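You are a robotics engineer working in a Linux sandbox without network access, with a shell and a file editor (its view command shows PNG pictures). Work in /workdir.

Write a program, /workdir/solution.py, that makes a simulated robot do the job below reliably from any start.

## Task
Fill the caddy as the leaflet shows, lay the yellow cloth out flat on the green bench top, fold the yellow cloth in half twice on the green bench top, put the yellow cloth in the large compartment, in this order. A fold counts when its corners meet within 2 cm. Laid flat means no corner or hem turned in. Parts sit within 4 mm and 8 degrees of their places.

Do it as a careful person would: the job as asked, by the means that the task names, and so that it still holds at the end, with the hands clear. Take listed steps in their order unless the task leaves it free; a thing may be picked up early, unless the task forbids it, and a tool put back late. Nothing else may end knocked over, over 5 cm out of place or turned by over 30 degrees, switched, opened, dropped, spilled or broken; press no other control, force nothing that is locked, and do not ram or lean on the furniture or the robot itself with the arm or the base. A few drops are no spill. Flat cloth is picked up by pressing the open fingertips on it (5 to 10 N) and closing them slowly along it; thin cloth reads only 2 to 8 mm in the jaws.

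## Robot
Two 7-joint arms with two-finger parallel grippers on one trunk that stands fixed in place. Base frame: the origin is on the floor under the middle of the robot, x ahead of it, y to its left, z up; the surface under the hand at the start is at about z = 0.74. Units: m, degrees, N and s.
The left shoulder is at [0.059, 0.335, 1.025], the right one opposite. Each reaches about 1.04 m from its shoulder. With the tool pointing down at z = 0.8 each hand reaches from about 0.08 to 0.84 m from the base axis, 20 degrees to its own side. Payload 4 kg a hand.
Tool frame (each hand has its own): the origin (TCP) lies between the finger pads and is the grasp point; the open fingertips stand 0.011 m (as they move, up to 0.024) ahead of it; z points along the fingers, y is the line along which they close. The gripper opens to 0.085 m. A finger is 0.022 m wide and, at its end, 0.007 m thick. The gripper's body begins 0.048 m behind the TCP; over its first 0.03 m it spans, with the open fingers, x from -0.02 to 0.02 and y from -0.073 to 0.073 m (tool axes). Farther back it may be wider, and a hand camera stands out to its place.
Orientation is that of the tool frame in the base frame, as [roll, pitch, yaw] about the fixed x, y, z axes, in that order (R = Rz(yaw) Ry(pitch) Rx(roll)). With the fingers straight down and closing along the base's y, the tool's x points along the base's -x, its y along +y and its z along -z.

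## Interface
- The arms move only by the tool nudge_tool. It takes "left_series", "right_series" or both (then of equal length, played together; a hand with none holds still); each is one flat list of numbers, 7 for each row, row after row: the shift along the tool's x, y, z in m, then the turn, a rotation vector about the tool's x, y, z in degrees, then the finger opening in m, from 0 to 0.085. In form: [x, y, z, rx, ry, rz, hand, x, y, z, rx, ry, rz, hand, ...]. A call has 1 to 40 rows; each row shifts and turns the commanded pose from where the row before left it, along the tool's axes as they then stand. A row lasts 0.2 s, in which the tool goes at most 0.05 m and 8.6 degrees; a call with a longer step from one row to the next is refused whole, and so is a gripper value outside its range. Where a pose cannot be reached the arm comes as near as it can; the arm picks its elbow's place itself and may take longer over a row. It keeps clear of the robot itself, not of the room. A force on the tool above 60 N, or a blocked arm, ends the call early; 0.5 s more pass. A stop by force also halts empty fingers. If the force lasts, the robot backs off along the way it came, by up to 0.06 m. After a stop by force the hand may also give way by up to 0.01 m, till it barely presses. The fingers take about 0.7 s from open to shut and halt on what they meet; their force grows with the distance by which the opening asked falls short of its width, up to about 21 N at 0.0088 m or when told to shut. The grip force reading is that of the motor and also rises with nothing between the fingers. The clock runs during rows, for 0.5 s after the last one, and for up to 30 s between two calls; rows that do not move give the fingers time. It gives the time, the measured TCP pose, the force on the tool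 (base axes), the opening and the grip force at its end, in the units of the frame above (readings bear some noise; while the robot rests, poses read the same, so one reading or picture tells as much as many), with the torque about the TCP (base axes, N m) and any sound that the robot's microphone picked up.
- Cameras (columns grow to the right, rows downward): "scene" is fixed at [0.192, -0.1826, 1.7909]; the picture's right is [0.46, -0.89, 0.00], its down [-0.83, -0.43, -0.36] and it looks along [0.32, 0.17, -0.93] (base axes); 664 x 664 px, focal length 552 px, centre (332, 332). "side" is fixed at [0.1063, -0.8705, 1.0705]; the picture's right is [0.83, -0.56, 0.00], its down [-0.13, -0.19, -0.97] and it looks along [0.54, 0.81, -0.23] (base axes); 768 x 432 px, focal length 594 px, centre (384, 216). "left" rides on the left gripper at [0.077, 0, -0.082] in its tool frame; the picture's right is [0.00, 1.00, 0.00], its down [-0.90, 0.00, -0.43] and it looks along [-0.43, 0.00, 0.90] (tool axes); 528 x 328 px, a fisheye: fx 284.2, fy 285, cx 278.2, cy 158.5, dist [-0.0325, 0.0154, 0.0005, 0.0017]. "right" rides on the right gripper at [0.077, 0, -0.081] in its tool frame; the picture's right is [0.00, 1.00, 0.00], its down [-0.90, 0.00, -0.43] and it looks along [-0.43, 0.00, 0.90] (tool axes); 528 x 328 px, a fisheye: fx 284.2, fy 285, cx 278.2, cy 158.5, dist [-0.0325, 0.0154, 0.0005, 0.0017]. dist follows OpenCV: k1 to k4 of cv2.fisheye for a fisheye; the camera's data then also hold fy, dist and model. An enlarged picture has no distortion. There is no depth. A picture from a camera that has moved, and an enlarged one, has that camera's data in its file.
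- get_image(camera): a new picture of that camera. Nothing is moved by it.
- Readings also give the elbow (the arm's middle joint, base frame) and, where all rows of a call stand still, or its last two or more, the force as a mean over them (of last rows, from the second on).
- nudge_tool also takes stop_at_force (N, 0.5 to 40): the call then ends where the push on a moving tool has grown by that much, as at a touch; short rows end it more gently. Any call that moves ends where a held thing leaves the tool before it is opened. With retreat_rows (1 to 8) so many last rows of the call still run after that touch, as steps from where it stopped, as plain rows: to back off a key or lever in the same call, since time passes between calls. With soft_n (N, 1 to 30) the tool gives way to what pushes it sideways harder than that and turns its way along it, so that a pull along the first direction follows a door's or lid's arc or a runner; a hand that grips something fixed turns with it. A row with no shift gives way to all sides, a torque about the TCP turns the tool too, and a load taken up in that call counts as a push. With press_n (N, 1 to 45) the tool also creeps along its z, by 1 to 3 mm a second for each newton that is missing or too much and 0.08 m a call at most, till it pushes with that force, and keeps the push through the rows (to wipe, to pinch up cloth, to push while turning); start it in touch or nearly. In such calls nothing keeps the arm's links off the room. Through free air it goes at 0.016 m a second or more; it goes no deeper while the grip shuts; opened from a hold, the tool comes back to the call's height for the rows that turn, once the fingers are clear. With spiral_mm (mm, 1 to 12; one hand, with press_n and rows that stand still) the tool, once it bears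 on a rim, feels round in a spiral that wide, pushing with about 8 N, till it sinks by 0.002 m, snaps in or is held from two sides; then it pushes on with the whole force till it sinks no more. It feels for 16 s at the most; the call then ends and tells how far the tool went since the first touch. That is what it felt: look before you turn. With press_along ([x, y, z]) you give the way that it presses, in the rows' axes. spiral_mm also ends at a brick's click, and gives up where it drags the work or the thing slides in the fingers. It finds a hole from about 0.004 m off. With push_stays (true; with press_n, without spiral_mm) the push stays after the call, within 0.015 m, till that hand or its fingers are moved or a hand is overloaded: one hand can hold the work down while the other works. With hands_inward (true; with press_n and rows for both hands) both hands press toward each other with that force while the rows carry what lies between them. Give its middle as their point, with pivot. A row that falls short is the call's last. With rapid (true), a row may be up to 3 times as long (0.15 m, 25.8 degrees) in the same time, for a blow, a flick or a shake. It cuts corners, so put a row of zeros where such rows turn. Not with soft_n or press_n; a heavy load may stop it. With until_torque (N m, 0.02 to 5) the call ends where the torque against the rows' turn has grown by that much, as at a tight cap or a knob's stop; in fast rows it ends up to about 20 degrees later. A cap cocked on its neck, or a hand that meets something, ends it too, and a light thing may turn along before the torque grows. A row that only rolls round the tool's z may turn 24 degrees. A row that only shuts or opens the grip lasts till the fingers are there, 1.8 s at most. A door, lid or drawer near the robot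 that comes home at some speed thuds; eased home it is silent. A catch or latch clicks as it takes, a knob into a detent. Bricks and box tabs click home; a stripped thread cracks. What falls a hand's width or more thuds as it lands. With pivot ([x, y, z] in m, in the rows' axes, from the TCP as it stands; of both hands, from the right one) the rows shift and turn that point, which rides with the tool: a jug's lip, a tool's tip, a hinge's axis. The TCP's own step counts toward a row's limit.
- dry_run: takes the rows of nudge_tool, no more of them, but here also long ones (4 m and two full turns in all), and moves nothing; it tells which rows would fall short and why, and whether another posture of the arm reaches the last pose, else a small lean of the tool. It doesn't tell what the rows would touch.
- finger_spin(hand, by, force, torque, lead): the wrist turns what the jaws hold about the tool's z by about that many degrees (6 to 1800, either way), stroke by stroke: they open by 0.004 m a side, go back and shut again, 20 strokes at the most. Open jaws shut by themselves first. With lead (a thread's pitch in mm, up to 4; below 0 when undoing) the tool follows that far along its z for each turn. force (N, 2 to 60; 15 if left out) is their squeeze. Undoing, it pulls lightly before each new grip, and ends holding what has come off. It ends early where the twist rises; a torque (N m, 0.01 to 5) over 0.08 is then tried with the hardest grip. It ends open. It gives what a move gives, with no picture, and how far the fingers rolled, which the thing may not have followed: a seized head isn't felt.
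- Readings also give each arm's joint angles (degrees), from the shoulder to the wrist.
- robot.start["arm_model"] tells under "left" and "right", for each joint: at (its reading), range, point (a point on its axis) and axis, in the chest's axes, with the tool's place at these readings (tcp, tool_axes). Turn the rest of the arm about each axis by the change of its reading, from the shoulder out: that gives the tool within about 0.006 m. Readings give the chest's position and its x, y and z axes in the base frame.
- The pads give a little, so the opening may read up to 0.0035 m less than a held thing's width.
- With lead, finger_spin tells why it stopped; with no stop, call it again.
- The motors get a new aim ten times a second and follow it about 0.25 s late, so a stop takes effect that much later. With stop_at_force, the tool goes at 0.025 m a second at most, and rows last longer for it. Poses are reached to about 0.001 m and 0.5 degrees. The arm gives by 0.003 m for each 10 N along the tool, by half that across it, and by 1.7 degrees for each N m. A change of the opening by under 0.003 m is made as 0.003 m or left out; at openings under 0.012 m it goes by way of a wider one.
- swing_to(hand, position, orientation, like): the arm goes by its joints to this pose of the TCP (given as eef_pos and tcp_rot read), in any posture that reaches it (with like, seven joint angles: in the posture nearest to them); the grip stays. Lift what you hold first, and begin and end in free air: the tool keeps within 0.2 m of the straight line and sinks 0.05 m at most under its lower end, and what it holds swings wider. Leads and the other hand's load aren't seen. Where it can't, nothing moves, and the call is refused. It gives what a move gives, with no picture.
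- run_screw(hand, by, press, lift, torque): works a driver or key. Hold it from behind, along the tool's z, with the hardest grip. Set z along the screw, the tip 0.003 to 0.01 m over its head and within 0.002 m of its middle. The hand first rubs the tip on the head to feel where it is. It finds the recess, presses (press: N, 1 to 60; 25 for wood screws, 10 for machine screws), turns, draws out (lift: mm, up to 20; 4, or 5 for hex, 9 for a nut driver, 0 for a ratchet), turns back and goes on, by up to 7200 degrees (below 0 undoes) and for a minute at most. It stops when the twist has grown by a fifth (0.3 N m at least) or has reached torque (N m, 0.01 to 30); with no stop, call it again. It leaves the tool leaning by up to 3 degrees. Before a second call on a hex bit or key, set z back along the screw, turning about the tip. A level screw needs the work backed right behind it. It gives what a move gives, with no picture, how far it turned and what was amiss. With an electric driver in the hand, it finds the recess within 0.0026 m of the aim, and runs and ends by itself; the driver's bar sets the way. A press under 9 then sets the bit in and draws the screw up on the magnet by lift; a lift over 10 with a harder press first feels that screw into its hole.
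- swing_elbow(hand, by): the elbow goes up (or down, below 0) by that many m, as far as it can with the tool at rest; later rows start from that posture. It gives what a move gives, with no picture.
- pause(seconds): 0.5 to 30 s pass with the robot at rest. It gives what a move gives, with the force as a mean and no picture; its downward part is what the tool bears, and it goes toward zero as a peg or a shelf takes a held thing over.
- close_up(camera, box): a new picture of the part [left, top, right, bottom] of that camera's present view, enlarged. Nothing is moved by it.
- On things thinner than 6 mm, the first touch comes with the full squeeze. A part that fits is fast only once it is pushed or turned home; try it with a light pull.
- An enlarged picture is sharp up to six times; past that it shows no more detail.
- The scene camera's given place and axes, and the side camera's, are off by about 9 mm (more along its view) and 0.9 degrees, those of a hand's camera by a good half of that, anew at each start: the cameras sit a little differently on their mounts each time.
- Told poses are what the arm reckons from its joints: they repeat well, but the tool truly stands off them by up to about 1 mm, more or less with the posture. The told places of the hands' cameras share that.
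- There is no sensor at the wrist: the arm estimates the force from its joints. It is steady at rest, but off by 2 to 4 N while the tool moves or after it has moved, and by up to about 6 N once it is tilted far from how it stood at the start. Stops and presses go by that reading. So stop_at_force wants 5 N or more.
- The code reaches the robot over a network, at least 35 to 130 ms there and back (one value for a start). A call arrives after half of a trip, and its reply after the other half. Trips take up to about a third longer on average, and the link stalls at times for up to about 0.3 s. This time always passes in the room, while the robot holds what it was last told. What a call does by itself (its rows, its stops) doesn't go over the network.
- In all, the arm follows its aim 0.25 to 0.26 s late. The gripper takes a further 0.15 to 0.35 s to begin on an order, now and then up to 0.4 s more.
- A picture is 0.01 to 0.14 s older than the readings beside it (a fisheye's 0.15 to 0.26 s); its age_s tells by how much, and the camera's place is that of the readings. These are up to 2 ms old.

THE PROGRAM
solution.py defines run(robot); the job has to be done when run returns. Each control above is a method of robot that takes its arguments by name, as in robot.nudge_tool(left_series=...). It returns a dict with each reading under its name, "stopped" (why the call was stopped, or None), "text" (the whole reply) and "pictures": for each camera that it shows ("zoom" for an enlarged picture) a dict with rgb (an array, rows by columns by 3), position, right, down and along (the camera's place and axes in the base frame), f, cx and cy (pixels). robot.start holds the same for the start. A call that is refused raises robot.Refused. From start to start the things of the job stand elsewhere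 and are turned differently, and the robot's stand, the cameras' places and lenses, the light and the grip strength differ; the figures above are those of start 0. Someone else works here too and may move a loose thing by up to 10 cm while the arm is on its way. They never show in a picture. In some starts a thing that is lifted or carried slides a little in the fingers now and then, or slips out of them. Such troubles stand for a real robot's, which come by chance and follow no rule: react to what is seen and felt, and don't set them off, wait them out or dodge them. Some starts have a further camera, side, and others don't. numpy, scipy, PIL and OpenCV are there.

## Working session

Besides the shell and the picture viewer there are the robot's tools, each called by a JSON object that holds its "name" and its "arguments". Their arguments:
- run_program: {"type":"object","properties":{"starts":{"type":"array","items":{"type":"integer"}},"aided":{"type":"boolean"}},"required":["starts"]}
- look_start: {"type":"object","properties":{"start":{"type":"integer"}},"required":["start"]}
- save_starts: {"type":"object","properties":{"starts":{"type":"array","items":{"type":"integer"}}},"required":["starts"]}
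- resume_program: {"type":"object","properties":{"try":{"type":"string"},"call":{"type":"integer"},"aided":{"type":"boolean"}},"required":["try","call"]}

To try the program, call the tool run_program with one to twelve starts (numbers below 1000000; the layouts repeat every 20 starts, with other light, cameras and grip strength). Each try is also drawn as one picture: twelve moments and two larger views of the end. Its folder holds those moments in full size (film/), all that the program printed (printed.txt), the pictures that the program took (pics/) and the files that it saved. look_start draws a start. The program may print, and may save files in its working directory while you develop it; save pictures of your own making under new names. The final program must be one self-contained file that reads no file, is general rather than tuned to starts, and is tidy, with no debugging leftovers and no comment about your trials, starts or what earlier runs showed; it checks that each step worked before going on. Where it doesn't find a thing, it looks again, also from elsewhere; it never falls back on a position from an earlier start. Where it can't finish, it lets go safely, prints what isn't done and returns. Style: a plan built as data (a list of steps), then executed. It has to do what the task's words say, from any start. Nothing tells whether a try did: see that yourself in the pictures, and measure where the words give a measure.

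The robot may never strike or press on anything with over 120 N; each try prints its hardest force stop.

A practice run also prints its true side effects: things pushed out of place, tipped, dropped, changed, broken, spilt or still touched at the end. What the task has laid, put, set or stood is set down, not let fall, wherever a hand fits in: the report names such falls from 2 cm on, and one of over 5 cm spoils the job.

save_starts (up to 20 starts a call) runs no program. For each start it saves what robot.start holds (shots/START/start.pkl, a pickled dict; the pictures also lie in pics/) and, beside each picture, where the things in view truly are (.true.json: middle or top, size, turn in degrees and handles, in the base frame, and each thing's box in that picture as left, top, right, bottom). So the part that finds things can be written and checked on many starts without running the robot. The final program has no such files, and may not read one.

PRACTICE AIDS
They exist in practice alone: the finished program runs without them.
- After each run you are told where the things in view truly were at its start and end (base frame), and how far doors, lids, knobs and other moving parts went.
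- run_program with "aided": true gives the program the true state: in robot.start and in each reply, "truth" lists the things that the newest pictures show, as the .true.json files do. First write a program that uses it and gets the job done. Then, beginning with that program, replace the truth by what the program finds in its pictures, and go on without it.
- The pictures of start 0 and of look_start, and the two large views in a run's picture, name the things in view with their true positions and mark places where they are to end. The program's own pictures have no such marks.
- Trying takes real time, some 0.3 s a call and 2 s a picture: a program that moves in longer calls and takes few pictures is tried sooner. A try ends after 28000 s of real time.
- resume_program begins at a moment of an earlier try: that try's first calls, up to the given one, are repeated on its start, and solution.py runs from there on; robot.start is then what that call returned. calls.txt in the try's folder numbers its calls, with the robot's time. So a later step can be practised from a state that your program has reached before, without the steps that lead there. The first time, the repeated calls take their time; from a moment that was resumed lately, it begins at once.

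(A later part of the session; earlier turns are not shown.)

```bash
cd /workdir; cat > solution.py <<'EOF'
import numpy as np, pickle
from PIL import Image
def run(robot):
    print([m for m in dir(robot) if not m.startswith('_')])
    print(robot.start.get('truth'))
    r=robot.close_up(camera='scene',box=[180,40,470,270])
    print(r.keys(), r['text'])
    for k,p in r['pictures'].items(): print(k,{a:(b.shape if a=='rgb' else b) for a,b in p.items()})
    r=robot.close_up(camera='scene',box=[330,130,460,240])
    r=robot.close_up(camera='scene',box=[210,150,340,260])
    r=robot.close_up(camera='scene',box=[320,60,460,160])
    for k,p in r['pictures'].items(): print(k,{a:(b.shape if a=='rgb' else b) for a,b in p.items()})
    r=robot.close_up(camera='right',box=[120,30,400,300])
    for k,p in r['pictures'].items(): print(k,{a:(b.shape if a=='rgb' else b) for a,b in p.items()})
    r=robot.nudge_tool(left_series=[0,0,-0.02,0,0,0,0.085])
    print(r.keys(), r['text'], r['pictures'].keys())
    r=robot.dry_run(left_series=[0,0,0.2,0,0,0,0.085, -0.6,0,0,0,0,0,0.085])
    print(r)
    r=robot.pause(seconds=0.5)
    print(r)
EOF
```

```text
(no output)
```

{"name": "run_program", "arguments": {"starts": [2], "aided": true}}

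```text
start 2: the program ran to its end; ended at 3 s after 8 calls; force stops 0; side effects: none; picture: runs/002_start2/film.png
truly, at the start (base frame, m): wooden caddy middle [0.426, -0.245, 0.755], turned 64.0 degrees; divider middle [0.369, 0.212, 0.758], turned -70.0 degrees; cream shoe brush middle [0.225, 0.081, 0.759], turned -91.0 degrees; black shoe brush middle [0.323, 0.056, 0.759], turned -178.0 degrees; round dauber middle [0.47, 0.406, 0.758], turned -27.0 degrees; red wax tin middle [0.275, 0.501, 0.752], turned 153.0 degrees; yellow cloth middle [0.497, 0.269, 0.757], its own corners [[0.524, 0.267, 0.741], [0.511, 0.145, 0.746], [0.447, 0.297, 0.753], [0.546, 0.389, 0.741]], 22% lying open; green bench top top [0.53, 0.0, 0.74], turned -90.0 degrees; large compartment top [0.373, -0.219, 0.746], turned 64.0 degrees; shoe care set leaflet middle [0.753, -0.013, 0.873], turned -91.0 degrees
truly, at the end (base frame, m): wooden caddy middle [0.426, -0.245, 0.755], turned 64.0 degrees; divider middle [0.369, 0.212, 0.758], turned -70.0 degrees; cream shoe brush middle [0.225, 0.081, 0.759], turned -91.0 degrees; black shoe brush middle [0.323, 0.056, 0.759], turned -178.0 degrees; round dauber middle [0.47, 0.406, 0.758], turned -27.0 degrees; red wax tin middle [0.275, 0.501, 0.752], turned 153.0 degrees; yellow cloth middle [0.497, 0.269, 0.757], its own corners [[0.524, 0.267, 0.741], [0.511, 0.145, 0.746], [0.447, 0.297, 0.753], [0.546, 0.389, 0.741]], 22% lying open; green bench top top [0.53, 0.0, 0.74], turned -90.0 degrees; large compartment top [0.373, -0.219, 0.746], turned 64.0 degrees; shoe care set leaflet middle [0.753, -0.013, 0.873], turned -91.0 degrees
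est position: [-0.0001, 0.0, 1.0246]\nchest axes: [[1.0, 0.0, 0.0], [0.0, 1.0, 0.0], [0.0, 0.0, 1.0]]', 'clock': 2.6, 'left_eef_pos': [0.4759, 0.2621, 1.0952], 'left_tcp_rot': [-179.9, 0.0, 180.0], 'left_contact_force': [0.1, 0.4, 0.4], 'left_mean force': [0.05, 0.47, 0.43], 'left_wrist_torque': [-0.06, -0.06, -0.07], 'left_grip_width': 0.0852, 'left_finger_force': 0.1, 'left_joint angles': [140.4, -43.5, 81.2, 81.6, 44.0, 102.1, 129.0], 'left_elbow': [0.287, 0.5029, 1.3338], 'right_eef_pos': [0.4469, -0.1084, 1.0712], 'right_tcp_rot': [-180.0, 0.0, -180.0], 'right_contact_force': [0.0, 0.0, 0.1], 'right_mean force': [0.0, 0.0, 0.01], 'right_wrist_torque': [-0.01, -0.01, -0.01], 'right_grip_width': 0.0852, 'right_finger_force': 0.0, 'right_joint angles': [10.6, 21.2, -28.5, 78.4, 10.0, 82.9, 141.3], 'right_elbow': [0.2079, -0.3089, 1.418], 'chest position': [-0.0001, 0.0, 1.0246], 'chest axes': [[1.0, 0.0, 0.0], [0.0, 1.0, 0.0], [0.0, 0.0, 1.0]], 'truth': [{'name': 'wooden caddy', 'centre': [0.426, -0.245, 0.755], 'size': [0.228, 0.344, 0.03], 'yaw': 64.0, 'tilt': 0, 'foot_top_z': [0.74, 0.77]}, {'name': 'divider', 'centre': [0.369, 0.212, 0.758], 'size': [0.214, 0.008, 0.036], 'yaw': -70.0, 'tilt': 0, 'foot_top_z': [0.74, 0.776]}, {'name': 'cream shoe brush', 'centre': [0.225, 0.081, 0.759], 'size': [0.12, 0.035, 0.038], 'yaw': -91.0, 'tilt': 0, 'foot_top_z': [0.74, 0.778]}, {'name': 'black shoe brush', 'centre': [0.323, 0.056, 0.759], 'size': [0.12, 0.035, 0.038], 'yaw': -178.0, 'tilt': 0, 'foot_top_z': [0.74, 0.778]}, {'name': 'round dauber', 'centre': [0.47, 0.406, 0.758], 'size': [0.036, 0.036, 0.036], 'yaw': -27.0, 'tilt': 0, 'foot_top_z': [0.74, 0.776]}, {'name': 'red wax tin', 'centre': [0.275, 0.501, 0.752], 'size': [0.036, 0.036, 0.024], 'yaw': 153.0, 'tilt': 0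, 'foot_top_z': [0.74, 0.764]}, {'name': 'yellow cloth', 'centre': [0.497, 0.269, 0.757], 'corners': [[0.464, 0.183, 0.752], [0.511, 0.145, 0.746], [0.562, 0.378, 0.742], [0.515, 0.407, 0.754]], 'top_z': 0.794, 'own_corners': [[0.524, 0.267, 0.741], [0.511, 0.145, 0.746], [0.447, 0.297, 0.753], [0.546, 0.389, 0.741]], 'lies_open': 0.22}, {'name': 'green bench top', 'top': [0.53, 0.0, 0.74], 'size': [1.28, 0.68], 'yaw': -90.0}, {'name': 'large compartment', 'top': [0.373, -0.219, 0.746], 'size': [0.212, 0.21], 'yaw': 64.0}, {'name': 'shoe care set leaflet', 'centre': [0.753, -0.013, 0.873], 'size': [0.42, 0.193, 0.265], 'yaw': -91.0, 'tilt': 0, 'foot_top_z': [0.74, 1.005]}], 'pictures': {}}
```

```bash
cd /workdir; ls -R runs/002_start2; cat runs/002_start2/calls.txt; head -c 5000 runs/002_start2/printed.txt | cut -c1-1200
```

```text
runs/002_start2:
calls.txt
film
film.png
pics
printed.txt
solution.py

runs/002_start2/film:
00_0s.png
01_0s.png
02_0s.png
03_0s.png
04_0s.png
05_0s.png
06_3s.png
07_3s.png
08_3s.png
09_3s.png
10_3s.png
11_3s.png

runs/002_start2/pics:
000_left.json
000_left.png
000_right.json
000_right.png
000_scene.json
000_scene.png
000_side.json
000_side.png
001_zoom.json
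001_zoom.png
002_zoom.json
002_zoom.png
003_zoom.json
003_zoom.png
004_zoom.json
004_zoom.png
005_zoom.json
005_zoom.png
1 0.1 s close_up
2 0.2 s close_up
3 0.3 s close_up
4 0.4 s close_up
5 0.5 s close_up
6 1.3 s nudge_tool
7 1.5 s dry_run
8 2.6 s pause
['Refused', 'start']
[{'name': 'wooden caddy', 'centre': [0.426, -0.245, 0.755], 'size': [0.228, 0.344, 0.03], 'yaw': 64.0, 'tilt': 0, 'foot_top_z': [0.74, 0.77]}, {'name': 'divider', 'centre': [0.369, 0.212, 0.758], 'size': [0.214, 0.008, 0.036], 'yaw': -70.0, 'tilt': 0, 'foot_top_z': [0.74, 0.776]}, {'name': 'cream shoe brush', 'centre': [0.225, 0.081, 0.759], 'size': [0.12, 0.035, 0.038], 'yaw': -91.0, 'tilt': 0, 'foot_top_z': [0.74, 0.778]}, {'name': 'black shoe brush', 'centre': [0.323, 0.056, 0.759], 'size': [0.12, 0.035, 0.038], 'yaw': -178.0, 'tilt': 0, 'foot_top_z': [0.74, 0.778]}, {'name': 'round dauber', 'centre': [0.47, 0.406, 0.758], 'size': [0.036, 0.036, 0.036], 'yaw': -27.0, 'tilt': 0, 'foot_top_z': [0.74, 0.776]}, {'name': 'red wax tin', 'centre': [0.275, 0.501, 0.752], 'size': [0.036, 0.036, 0.024], 'yaw': 153.0, 'tilt': 0, 'foot_top_z': [0.74, 0.764]}, {'name': 'yellow cloth', 'centre': [0.497, 0.269, 0.757], 'corners': [[0.464, 0.183, 0.752], [0.511, 0.145, 0.746], [0.562, 0.378, 0.742], [0.515, 0.407, 0.754]], 'top_z': 0.794, 'own_corners': [[0.524, 0.267, 0.741], [0.511, 0.145, 0.746], [0.447, 0.297, 0.753], [0.546, 0.389, 0.741]], 'lies_open': 0.22}, {'name': 'green bench top', '
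dict_keys(['stopped', 'text', '2.29 times; it has an f, cx and cy of its own', 'truth', 'pictures']) 2.29 times; it has an f, cx and cy of its own
zoom {'position': array([0.1306, 0.1312, 1.8725]), 'right': array([-0.2521, -0.9677,  0.    ]), 'down': array([-0.9235,  0.2406, -0.2987]), 'along': array([ 0.289 , -0.0753, -0.9544]), 'f': 1530.1, 'cx': 348.0, 'cy': 737.3, 'age_s': 0.066, 'rgb': (664, 664, 3)}
zoom {'position': array([0.1306, 0.1312, 1.8725]), 'right': array([-0.2521, -0.9677,  0.    ]), 'down': array([-0.9235,  0.2406, -0.2987]), 'along': array([ 0.289 , -0.0753, -0.9544]), 'f': 3169.6, 'cx': 56.9, 'cy': 1384.9, 'age_s': 0.062, 'rgb': (664, 664, 3)}
zoom {'position': array([ 0.3705, -0.109 ,  1.1516]), 'right': array([-0.e+00,  1.e+00, -2.e-04]), 'down': array([9.028e-01, 1.000e-04, 4.300e-01]), 'along': array([ 4.300e-01, -2.000e-04, -9.028e-01]), 'f': 434.9, 'cx': 305.7, 'cy': 248.7, 'age_s': 0.175, 'rgb': (528, 528, 3)}
dict_keys(['stopped', 'text', 'clock', 'left_eef_pos', 'left_tcp_rot', 'left_contact_force', 'left_wrist_torque', 'left_grip_width', 'left_finger_force', 'left_joint angles', 'left_elbow', 'right_eef_pos', 'right_tcp_rot', 'right_contact_force', 'right_wrist_torque', 'right_grip_width', 'right_finger_force', 'right_joint angles', 'right_elbow', "left joints allow a turn about the tool's z of", 'chest position', 'chest axes', 'truth', 'pictures']) clock: 1.3
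left_eef_pos: [0.476, 0.2619, 1.0952]
left_tcp_rot: [-179.9, 0.0, 180.0]
left_contact_force: [0.0, 0.6, 0.3]
left_wrist_torque: [-0.08, -0.04, -0.06]
left_grip_width: 0.0852
left_finger_force: 0.0
left_joint angles: [140.4, -43.5, 81.2, 81.6, 44.0, 102.0, 129.0]
left_elbow: [0.2862, 0.503, 1.334]
right_eef_pos: [0.4469, -0.1084, 1.0711]
right_tcp_rot: [-180.0, 0.0, -180.0]
right_contact_force: [0.0, 0.0, 0.1]
right_wrist_torque: [-0.01, 0.0, 0.01]
right_grip_width: 0.0852
right_finger_force: 0.0
right_joint angles: [10.6, 21.2, -28.5, 78.4, 10.0, 82.9, 141.3]
right_elbow: [0.2079, -0.3089, 1.418]
left joints allow a turn about the tool's z of: [60.0, -340.0]
chest position: [-0.0001, 0.0, 1.0246]
chest axes: [[1.0, 0.0, 0.0], [0.0, 1.0, 0.0], [0.0, 0.0, 1.0]] dict_keys([])
{'stopped': None, 'text': 'left hand would fall short: row 2 (row 2: joint 1 at its end (1 is at the shoulder); short by 0.315 m and 0.0 degrees; no clear posture reaches the last pose from here)', 'left hand would fall short': 'row 2 (row 2: joint 1 at its end (1 is at the shoulder); short by 0.315 m and 0.0 degrees; no clear posture reaches the last pose from here)', 'truth': [{'name': 'wooden caddy', 'centre': [0.426, -0.245, 0.755], 'size': [0.228, 0.344, 0.03], 'yaw': 64.0, 'tilt': 0, 'foot_top_z': [0.74, 0.77]}, {'name': 'divider', 'centre': [0.369, 0.212, 0.758], 'size': [0.214, 0.008, 0.036], 'yaw': -70.0, 'tilt': 0, 'foot_top_z': [0.74, 0.776]}, {'name': 'cream shoe brush', 'centre': [0.225, 0.081, 0.759], 'size': [0.12, 0.035, 0.038], 'yaw': -91.0, 'tilt': 0, 'foot_top_z': [0.74, 0.778]}, {'name': 'black shoe brush', 'centre': [0.323, 0.056, 0.759], 'size': [0.12, 0.035, 0.038], 'yaw': -178.0, 'tilt': 0, 'foot_top_z': [0.74, 0.778]}, {'name': 'round dauber', 'centre': [0.47, 0.406, 0.758], 'size':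 [0.036, 0.036, 0.036], 'yaw': -27.0, 'tilt': 0, 'foot_top_z': [0.74, 0.776]}, {'name': 'red wax tin', 'centre': [0.275, 0.501, 0.752], 'size': [0.036, 0.036, 0.024], 'yaw': 153.
```

View /workdir/runs/002_start2/pics/001_zoom.png

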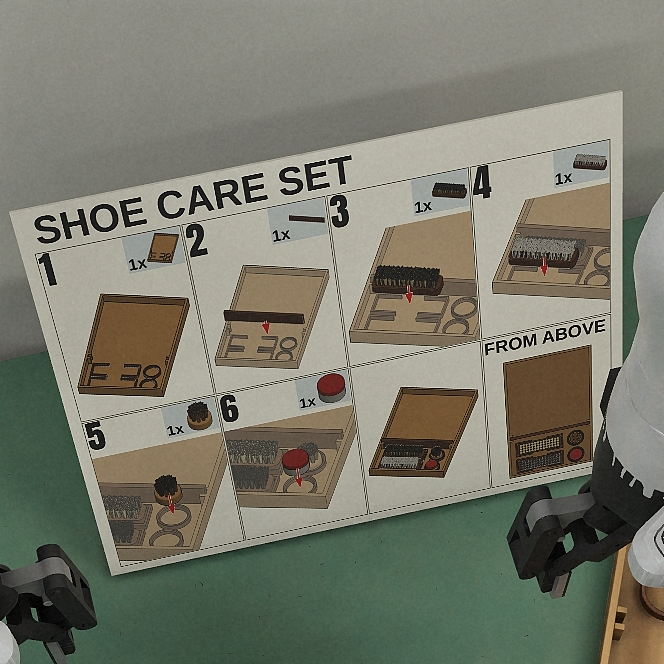

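View /workdir/runs/002_start2/pics/002_zoom.png

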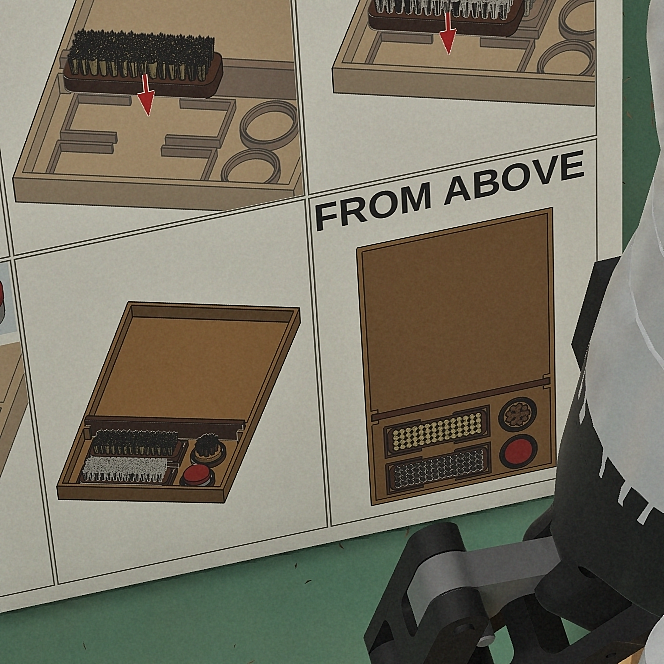

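View /workdir/runs/002_start2/pics/003_zoom.png

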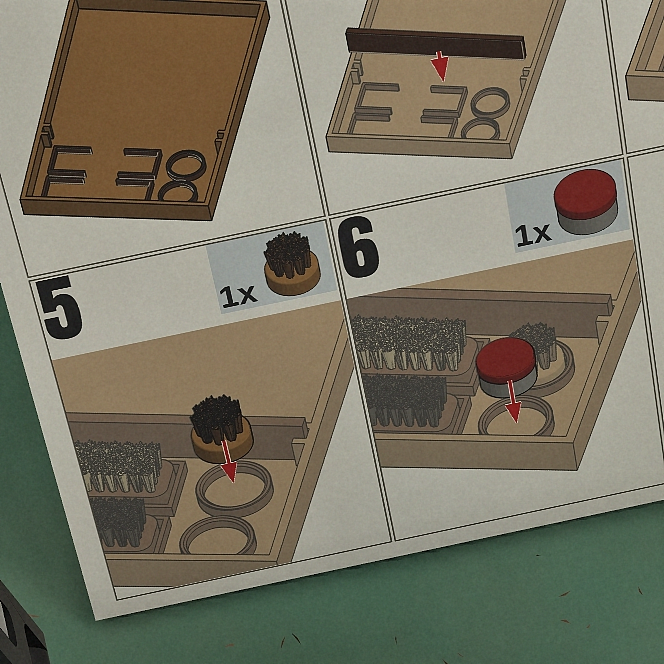

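View /workdir/runs/002_start2/pics/004_zoom.png

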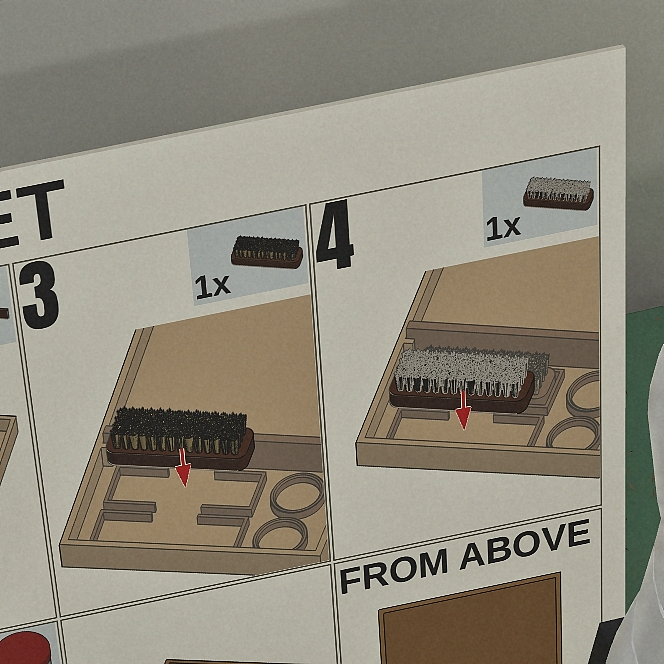

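View /workdir/runs/002_start2/pics/005_zoom.png

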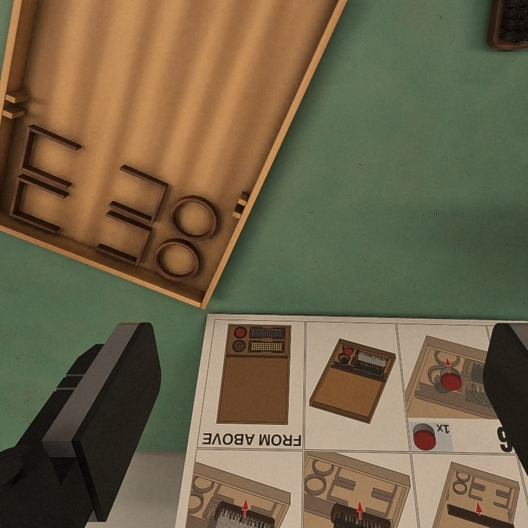

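View /workdir/runs/002_start2/film.png

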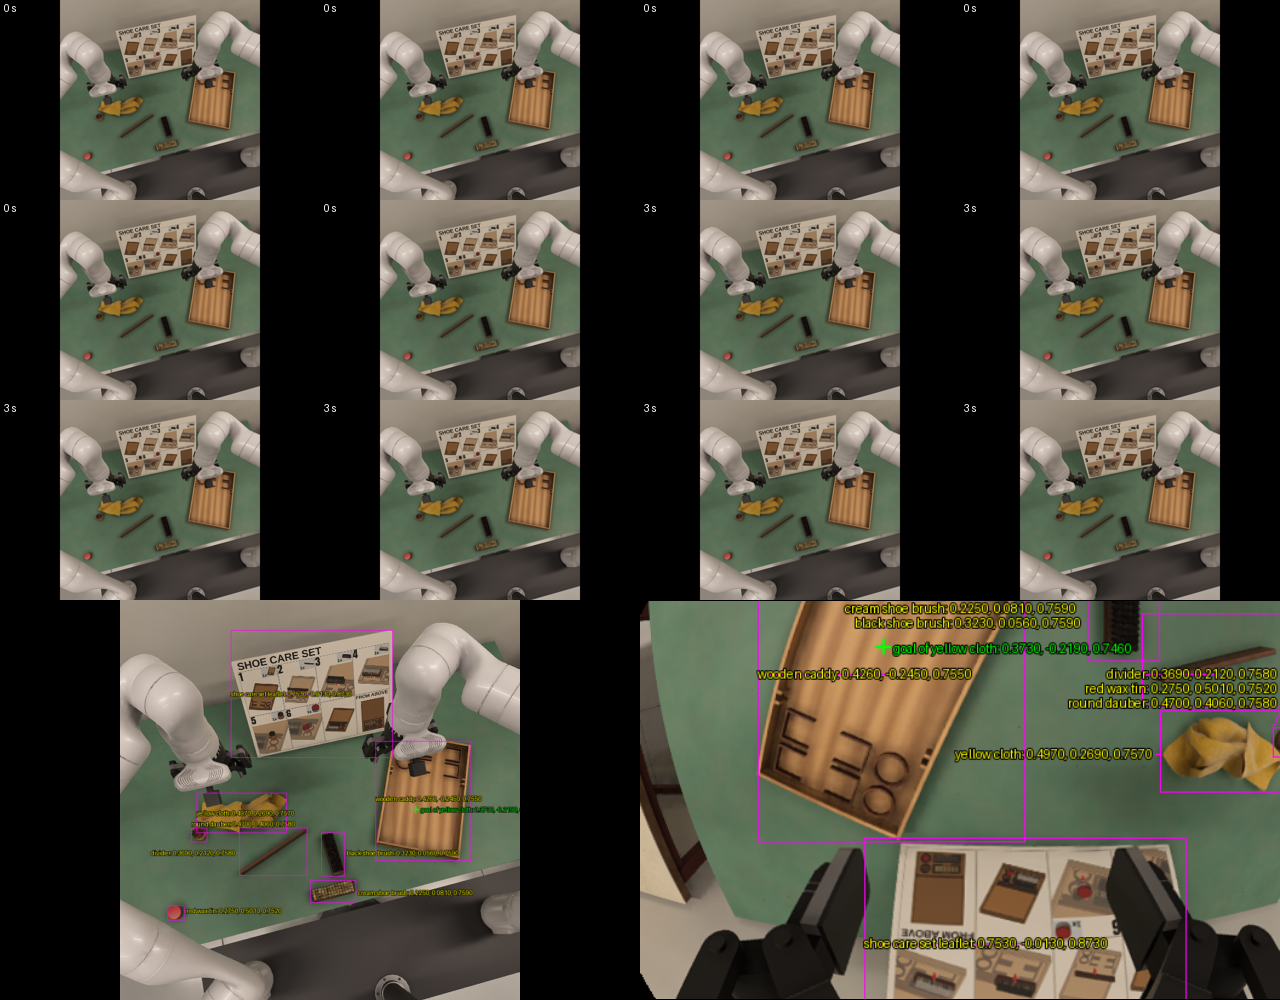

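```bash
mkdir -p /workdir/dev && cd /workdir && cat > dev/x0.py <<'EOF'
import numpy as np, pickle, cv2
from scipy.spatial.transform import Rotation as Rot
np.set_printoptions(precision=4,suppress=True,linewidth=200)
def down(psi,lean=0,side=0):
    return Rot.from_euler('z',psi,degrees=True)*Rot.from_euler('y',-lean,degrees=True)*Rot.from_euler('x',side,degrees=True)*Rot.from_euler('xyz',[180,0,180],degrees=True)
class X:
    def __init__(s,robot):
        s.robot=robot; s.r=dict(robot.start); s.grip={'left':0.085,'right':0.085}; s.shots=[]
    def upd(s,r):
        s.r.update(r); return r
    def pose(s,h): return np.array(s.r[h+'_eef_pos']),Rot.from_euler('xyz',s.r[h+'_tcp_rot'],degrees=True)
    def rows(s,h,p,R,g,step=0.04,n=None):
        p0,R0=s.pose(h); rv=(R0.inv()*R).as_rotvec(degrees=True)
        n=n or int(max(1,np.ceil(np.linalg.norm(p-p0)/step),np.ceil(np.linalg.norm(rv)/8)))
        out=[]
        for i in range(n):
            Ri=R0*Rot.from_rotvec(rv*i/n,degrees=True)
            out+= list(Ri.inv().apply((p-p0)/n))+list(rv/n)+[g]
        return [float(v) for v in out]
    def go(s,h,p,R=None,g=None,step=0.04,**kw):
        p=np.array(p,float); R=s.pose(h)[1] if R is None else R
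        if g is not None: s.grip[h]=g
        r=s.upd(s.robot.nudge_tool(**{h+'_series':s.rows(h,p,R,s.grip[h],step)},**kw))
        p1,R1=s.pose(h)
        print(h,'t',r['clock'],'err',(p1-p)*1000,(R.inv()*R1).as_rotvec(degrees=True).round(1),'F',r[h+'_contact_force'],'w',r[h+'_grip_width'],'q',r[h+'_joint angles'],r['stopped'],{k:v for k,v in r.items() if 'allow' in k or 'short' in k or 'sound' in k})
        return r
    def pic(s,cam,box=None):
        r=s.robot.close_up(camera=cam,box=box) if box else s.robot.get_image(camera=cam)
        p=list(r['pictures'].values())[0]
        s.shots.append(dict(cam=cam,pic=p,read={k:v for k,v in s.r.items() if k not in('pictures','text')},truth=r.get('truth')))
        return p
    def truth(s,name):
        for t in s.r['truth']:
            if name in t['name']: return t
    def save(s): pickle.dump(s.shots,open('shots.pkl','wb'))
EOF
cat dev/x0.py > solution.py; cat >> solution.py <<'EOF'
def run(robot):
    x=X(robot)
    T={t['name']:t for t in robot.start['truth']}
    x.pic('scene',[380,150,460,230])
    x.pic('scene',[330,90,440,160])
    c=np.array(T['wooden caddy']['centre']); a=np.radians(T['wooden caddy']['yaw'])
    ey=np.array([-np.sin(a),np.cos(a),0])
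    pk=c-0.11*ey
    for psi,z in ((0,0.90),(64,0.86),(154,0.86),(244,0.86)):
        R=down(psi); cam=R.apply([0.077,0,0])
        x.go('right',[*(pk-0.2*cam)[:2],z],R)
        x.pic('right'); x.pic('right',[100,0,428,328])
    x.go('right',[pk[0],pk[1],1.0],down(120))
    x.go('right',[0.35,-0.35,1.0],down(0))
    for n in ('divider','cream shoe brush','round dauber','red wax tin'):
        p=np.array(T[n]['centre'])
        x.go('left',[p[0],p[1],0.95],down(0))
        x.go('left',[p[0]-0.03,p[1],0.85],down(0))
        x.pic('left',[100,0,428,328])
        x.go('left',[p[0],p[1],0.95],down(0))
    x.go('left',[0.33,0.33,0.95],down(0),g=0.0)
    x.pic('left')
    x.go('left',[0.33,0.33,0.78],down(0))
    r=x.go('left',[0.33,0.33,0.74],down(0),step=0.004,stop_at_force=5)
    print(r['text'])
    p,R=x.pose('left')
    r=x.upd(robot.pause(seconds=0.5)); print(r['left_eef_pos'],r['left_mean force'])
    x.go('left',p+[0,0,0.02],R)
    x.save()
EOF
```

```text
(no output)
```

{"name": "run_program", "arguments": {"starts": [2], "aided": true}}

```text
start 2: the program ran to its end; ended at 51 s after 38 calls; force stops 0; side effects: none; picture: runs/003_start2/film.png
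truly, at the start (base frame, m): wooden caddy middle [0.426, -0.245, 0.755], turned 64.0 degrees; divider middle [0.369, 0.212, 0.758], turned -70.0 degrees; cream shoe brush middle [0.225, 0.081, 0.759], turned -91.0 degrees; black shoe brush middle [0.323, 0.056, 0.759], turned -178.0 degrees; round dauber middle [0.47, 0.406, 0.758], turned -27.0 degrees; red wax tin middle [0.275, 0.501, 0.752], turned 153.0 degrees; yellow cloth middle [0.497, 0.269, 0.757], its own corners [[0.524, 0.267, 0.741], [0.511, 0.145, 0.746], [0.447, 0.297, 0.753], [0.546, 0.389, 0.741]], 22% lying open; green bench top top [0.53, 0.0, 0.74], turned -90.0 degrees; large compartment top [0.373, -0.219, 0.746], turned 64.0 degrees; shoe care set leaflet middle [0.753, -0.013, 0.873], turned -91.0 degrees
truly, at the end (base frame, m): wooden caddy middle [0.426, -0.245, 0.755], turned 64.0 degrees; divider middle [0.369, 0.212, 0.758], turned -70.0 degrees; cream shoe brush middle [0.225, 0.081, 0.759], turned -91.0 degrees; black shoe brush middle [0.323, 0.056, 0.759], turned -178.0 degrees; round dauber middle [0.47, 0.406, 0.758], turned -27.0 degrees; red wax tin middle [0.275, 0.501, 0.752], turned 153.0 degrees; yellow cloth middle [0.497, 0.269, 0.757], its own corners [[0.524, 0.267, 0.741], [0.511, 0.145, 0.746], [0.447, 0.297, 0.753], [0.546, 0.389, 0.741]], 22% lying open; green bench top top [0.53, 0.0, 0.74], turned -90.0 degrees; large compartment top [0.373, -0.219, 0.746], turned 64.0 degrees
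[-0.1  0.9 -1.2] [ 0.3 -0.2 -0.1] F [-1.4, 1.8, -0.8] w 0.0852 q [85.5, -64.4, 59.2, 124.8, 51.4, 97.3, 139.9] None {"left joints allow a turn about the tool's z of": [50.0, -360.0]}
left t 40.9 err [ 0.1 -0.6 -0.3] [-0.3  0.2 -0.1] F [-0.5, 0.1, 1.5] w 0.0852 q [85.1, -73.8, 68.9, 138.9, 63.7, 91.3, 132.7] None {"left joints allow a turn about the tool's z of": [50.0, -360.0]}
left t 42.2 err [-0.6  0.7  0.1] [ 0.   0.1 -0. ] F [-1.9, -0.1, 1.3] w 0.0852 q [85.6, -64.0, 59.3, 124.6, 51.1, 97.5, 139.9] None {"left joints allow a turn about the tool's z of": [50.0, -360.0]}
left t 43.9 err [-0.4 -0.1  1. ] [ 0.1  0.1 -0. ] F [-0.8, 0.8, 0.0] w 0.0 q [114.1, -48.5, 69.2, 125.3, 45.1, 80.5, 116.6] None {"left joints allow a turn about the tool's z of": [90.0, -350.0]}
left t 46.4 err [ 1.3  0.9 -0.1] [ 0.1 -0.3  0. ] F [0.2, -0.8, 2.2] w 0.0 q [128.1, -62.1, 99.8, 140.4, 78.5, 62.7, 96.6] None {"left joints allow a turn about the tool's z of": [80.0, -350.0]}
left t 48.1 err [ 0.9  0.7 23.6] [ 0.1 -0.3  0. ] F [0.9, 1.2, 1.4] w 0.0 q [129.5, -64.4, 102.7, 141.0, 82.6, 62.5, 94.1] stopped in row 6 (left hand): the force on the tool changed by as much as was asked; the commanded pose now lies on the row's line, as far along as the tool got {"left joints allow a turn about the tool's z of": [80.0, -350.0]}
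clock: 48.1
left_eef_pos: [0.3309, 0.3307, 0.7636]
left_tcp_rot: [-179.9, 0.3, 180.0]
left_contact_force: [0.9, 1.2, 1.4]
left_wrist_torque: [-0.12, 0.08, -0.11]
left_grip_width: 0.0
left_finger_force: 22.8
left_joint angles: [129.5, -64.4, 102.7, 141.0, 82.6, 62.5, 94.1]
left_elbow: [0.31, 0.6119, 1.2121]
right_eef_pos: [0.3506, -0.3515, 1.0005]
right_tcp_rot: [179.8, -0.2, -179.5]
right_contact_force: [0.2, -1.5, -1.8]
right_wrist_torque: [0.19, -0.06, -0.02]
right_grip_width: 0.0852
right_finger_force: 0.1
right_joint angles: [-22.4, 1.8, -18.1, 113.8, 0.4, 64.7, -175.4]
right_elbow: [0.0692, -0.34, 1.4451]
left joints allow a turn about the tool's z of: [80.0, -350.0]
chest position: [-0.0001, 0.0, 1.0246]
chest axes: [[1.0, 0.0, 0.0], [0.0, 1.0, 0.0], [0.0, 0.0, 1.0]]
stopped in row 6 (left hand): the force on the tool changed by as much as was asked; the commanded pose now lies on the row's line, as far along as the tool got
[0.3309, 0.3307, 0.7636] [0.84, 1.14, 0.8]
left t 50.8 err [-0.4 -1.4  0. ] [0. 0. 0.] F [-0.5, -0.3, 1.7] w 0.0 q [128.2, -61.7, 99.0, 140.3, 77.6, 62.9, 96.7] None {"left joints allow a turn about the tool's z of": [80.0, -350.0]}
```

```bash
cd /workdir; d=$(ls -d runs/* | tail -1); echo $d; ls $d $d/pics | tr '\n' ' '; cut -c1-260 $d/printed.txt | head -30
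```

```text
runs/003_start2
runs/003_start2: calls.txt film film.png pics printed.txt shots.pkl solution.py  runs/003_start2/pics: 000_left.json 000_left.png 000_right.json 000_right.png 000_scene.json 000_scene.png 000_side.json 000_side.png 001_zoom.json 001_zoom.png 002_zoom.json 002_zoom.png 004_right.json 004_right.png 005_zoom.json 005_zoom.png 008_right.json 008_right.png 009_zoom.json 009_zoom.png 011_right.json 011_right.png 012_zoom.json 012_zoom.png 015_right.json 015_right.png 016_zoom.json 016_zoom.png 022_zoom.json 022_zoom.png 027_zoom.json 027_zoom.png 032_zoom.json 032_zoom.png 037_zoom.json 037_zoom.png 040_left.json 040_left.png right t 2.2 err [ 0.1327 -0.7792 -0.5   ] [-0.1  0.1  0. ] F [0.5, 0.7, 1.6] w 0.0852 q [-10.9, 34.0, -23.5, 91.3, 15.1, 58.0, 162.9] None {"right joints allow a turn about the tool's z of": [360.0, -50.0]}
right t 8.4 err [-2.1183  1.9794 -0.5   ] [0.2 0.2 0.3] F [1.7, 0.3, 1.5] w 0.0852 q [-26.9, 91.6, -117.3, 95.6, 89.1, 117.5, 175.2] None {"right joints allow a turn about the tool's z of": [360.0, 0.0]}
right t 9.4 err [18.5741  8.8699  0.    ] [ 0.1  0.4 90.4] F [1.8, 0.2, 1.5] w 0.0852 q [-26.9, 91.4, -117.3, 95.6, 89.1, 117.5, 175.1] None {"right joints allow a turn about the tool's z of": [350.0, 0.0]}
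right t 14.8 err [ 0.2836 -0.9377  0.2   ] [ 0.1 -0.1 -0.1] F [0.0, 0.0, 1.5] w 0.0852 q [-37.9, 65.1, -84.7, 97.9, 65.7, 82.0, 7.1] None {"right joints allow a turn about the tool's z of": [290.0, -170.0]}
right t 18.7 err [-0.6673  0.7208  0.    ] [0.3 0.3 0.4] F [0.0, 0.3, 0.0] w 0.0852 q [-32.7, 38.9, -67.4, 84.1, 36.3, 80.6, -96.2] None {"right joints allow a turn about the tool's z of": [100.0, -290.0]}
right t 23.1 err [ 0.6 -1.3  0.5] [-0.2  0.3 -0.5] F [0.2, -1.2, 1.5] w 0.0852 q [-22.2, 1.9, -18.0, 113.8, 0.4, 64.8, -175.4] None {"right joints allow a turn about the tool's z of": [0.0, -350.0]}
left t 24.8 err [-0.4  0.1  0.2] [ 0.   0.  -0.1] F [0.1, 0.8, 1.2] w 0.0852 q [140.0, -44.5, 82.4, 116.6, 45.6, 76.4, 105.8] None {"left joints allow a turn about the tool's z of": [100.0, -330.0]}
left t 26.0 err [-0.4  0.1 -0.2] [ 0.   0.1 -0.1] F [-1.3, 0.1, 0.7] w 0.0852 q [147.0, -49.4, 95.1, 130.4, 59.1, 61.7, 92.4] None {"left joints allow a turn about the tool's z of": [100.0, -310.0]}
left t 27.3 err [ 0.4 -0.5  0.1] [ 0.2 -0.  -0. ] F [-1.7, -0.1, 0.4] w 0.0852 q [139.9, -44.2, 82.8, 116.4, 45.4, 75.9, 106.4] None {"left joints allow a turn about the tool's z of": [100.0, -330.0]}
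left t 29.0 err [-0.3  0.3 -1.1] [ 0.   0.  -0.1] F [-1.3, 0.6, 0.8] w 0.0852 q [167.7, -30.9, 86.8, 121.6, 34.6, 64.9, 82.2] None {"left joints allow a turn about the tool's z of": [110.0, -280.0]}
left t 30.0 err [15.8  0.8 52.9] [0. 0. 0.] F [0.7, -0.8, 1.1] w 0.0852 q [175.1, -34.9, 92.7, 127.8, 42.1, 58.4, 72.8] None {"left joints allow a turn about the tool's z of": [100.0, -250.0]}
left t 31.1 err [ 0.6 -0.2 -0.1] [ 0.2 -0.  -0.1] F [-0.2, -0.2, -0.7] w 0.0852 q [168.0, -33.9, 84.4, 121.5, 37.0, 67.0, 79.0] None {"left joints allow a turn about the tool's z of": [110.0, -280.0]}
left t 34.7 err [ 0.7 -2.2  2. ] [-0.3 -0.1  0.4] F [-1.6, -0.4, 1.1] w 0.0852 q [121.6, -60.6, 79.2, 101.6, 59.3, 93.7, 133.4] None {"left joints allow a turn about the tool's z of": [50.0, -360.0]}
left t 36.6 err [0.5 0.9 0. ] [-0.4  0.   0. ] F [-0.6, 0.4, 0.6] w 0.0852 q [119.6, -68.7, 85.8, 115.5, 69.2, 84.9, 125.0] None {"left joints allow a turn about the tool's z of": [50.0, -360.0]}
left t 37.9 err [0.3 0.1 0.5] [ 0.2  0.1 -0. ] F [-1.6, -0.3, 0.8] w 0.0852 q [121.1, -61.1, 79.0, 101.5, 59.3, 93.7, 133.4] None {"left joints allow a turn about the tool's z of": [50.0, -360.0]}
left t 39.7 err [-0.1  0.9 -1.2] [ 0.3 -0.2 -0.1] F [-1.4, 1.8, -0.8] w 0.0852 q [85.5, -64.4, 59.2, 124.8, 51.4, 97.3, 139.9] None {"left joints allow a turn about the tool's z of": [50.0, -360.0]}
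left t 40.9 err [ 0.1 -0.6 -0.3] [-0.3  0.2 -0.1] F [-0.5, 0.1, 1.5] w 0.0852 q [85.1, -73.8, 68.9, 138.9, 63.7, 91.3, 132.7] None {"left joints allow a turn about the tool's z of": [50.0, -360.0]}
left t 42.2 err [-0.6  0.7  0.1] [ 0.   0.1 -0. ] F [-1.9, -0.1, 1.3] w 0.0852 q [85.6, -64.0, 59.3, 124.6, 51.1, 97.5, 139.9] None {"left joints allow a turn about the tool's z of": [50.0, -360.0]}
left t 43.9 err [-0.4 -0.1  1. ] [ 0.1  0.1 -0. ] F [-0.8, 0.8, 0.0] w 0.0 q [114.1, -48.5, 69.2, 125.3, 45.1, 80.5, 116.6] None {"left joints allow a turn about the tool's z of": [90.0, -350.0]}
left t 46.4 err [ 1.3  0.9 -0.1] [ 0.1 -0.3  0. ] F [0.2, -0.8, 2.2] w 0.0 q [128.1, -62.1, 99.8, 140.4, 78.5, 62.7, 96.6] None {"left joints allow a turn about the tool's z of": [80.0, -350.0]}
left t 48.1 err [ 0.9  0.7 23.6] [ 0.1 -0.3  0. ] F [0.9, 1.2, 1.4] w 0.0 q [129.5, -64.4, 102.7, 141.0, 82.6, 62.5, 94.1] stopped in row 6 (left hand): the force on the tool changed by as much as was asked; the commanded pose now lies on the row's line, as fa
clock: 48.1
left_eef_pos: [0.3309, 0.3307, 0.7636]
left_tcp_rot: [-179.9, 0.3, 180.0]
left_contact_force: [0.9, 1.2, 1.4]
left_wrist_torque: [-0.12, 0.08, -0.11]
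left_grip_width: 0.0
left_finger_force: 22.8
left_joint angles: [129.5, -64.4, 102.7, 141.0, 82.6, 62.5, 94.1]
left_elbow: [0.31, 0.6119, 1.2121]
```

```bash
cd /workdir; cat > dev/mont.py <<'EOF'
import sys
from PIL import Image, ImageDraw
def mont(files,out,cols=3,size=None,label=True):
    ims=[Image.open(f).convert('RGB') if isinstance(f,str) else Image.fromarray(f) for f in files]
    if size: ims=[im.resize((int(im.width*size/max(im.size)),int(im.height*size/max(im.size))),Image.LANCZOS) for im in ims]
    w=max(i.width for i in ims);h=max(i.height for i in ims)
    M=Image.new('RGB',(w*min(cols,len(ims)),h*((len(ims)+cols-1)//cols)))
    for k,im in enumerate(ims):
        if label: ImageDraw.Draw(im).text((3,3),files[k].split('/')[-1][:-4] if isinstance(files[k],str) else str(k),fill=(255,0,255))
        M.paste(im,(k%cols*w,k//cols*h))
    M.save(out)
if __name__=='__main__':
    mont(sys.argv[4:],sys.argv[1],int(sys.argv[2]),int(sys.argv[3]) or None)
EOF
p=runs/003_start2/pics; python3 dev/mont.py my/a.png 3 528 $p/001_zoom.png $p/002_zoom.png $p/005_zoom.png $p/009_zoom.png $p/012_zoom.png $p/016_zoom.png;  python3 dev/mont.py my/b.png 3 528 $p/022_zoom.png $p/027_zoom.png $p/032_zoom.png $p/037_zoom.png $p/040_left.png $p/015_right.png
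```

```text
(no output)
```

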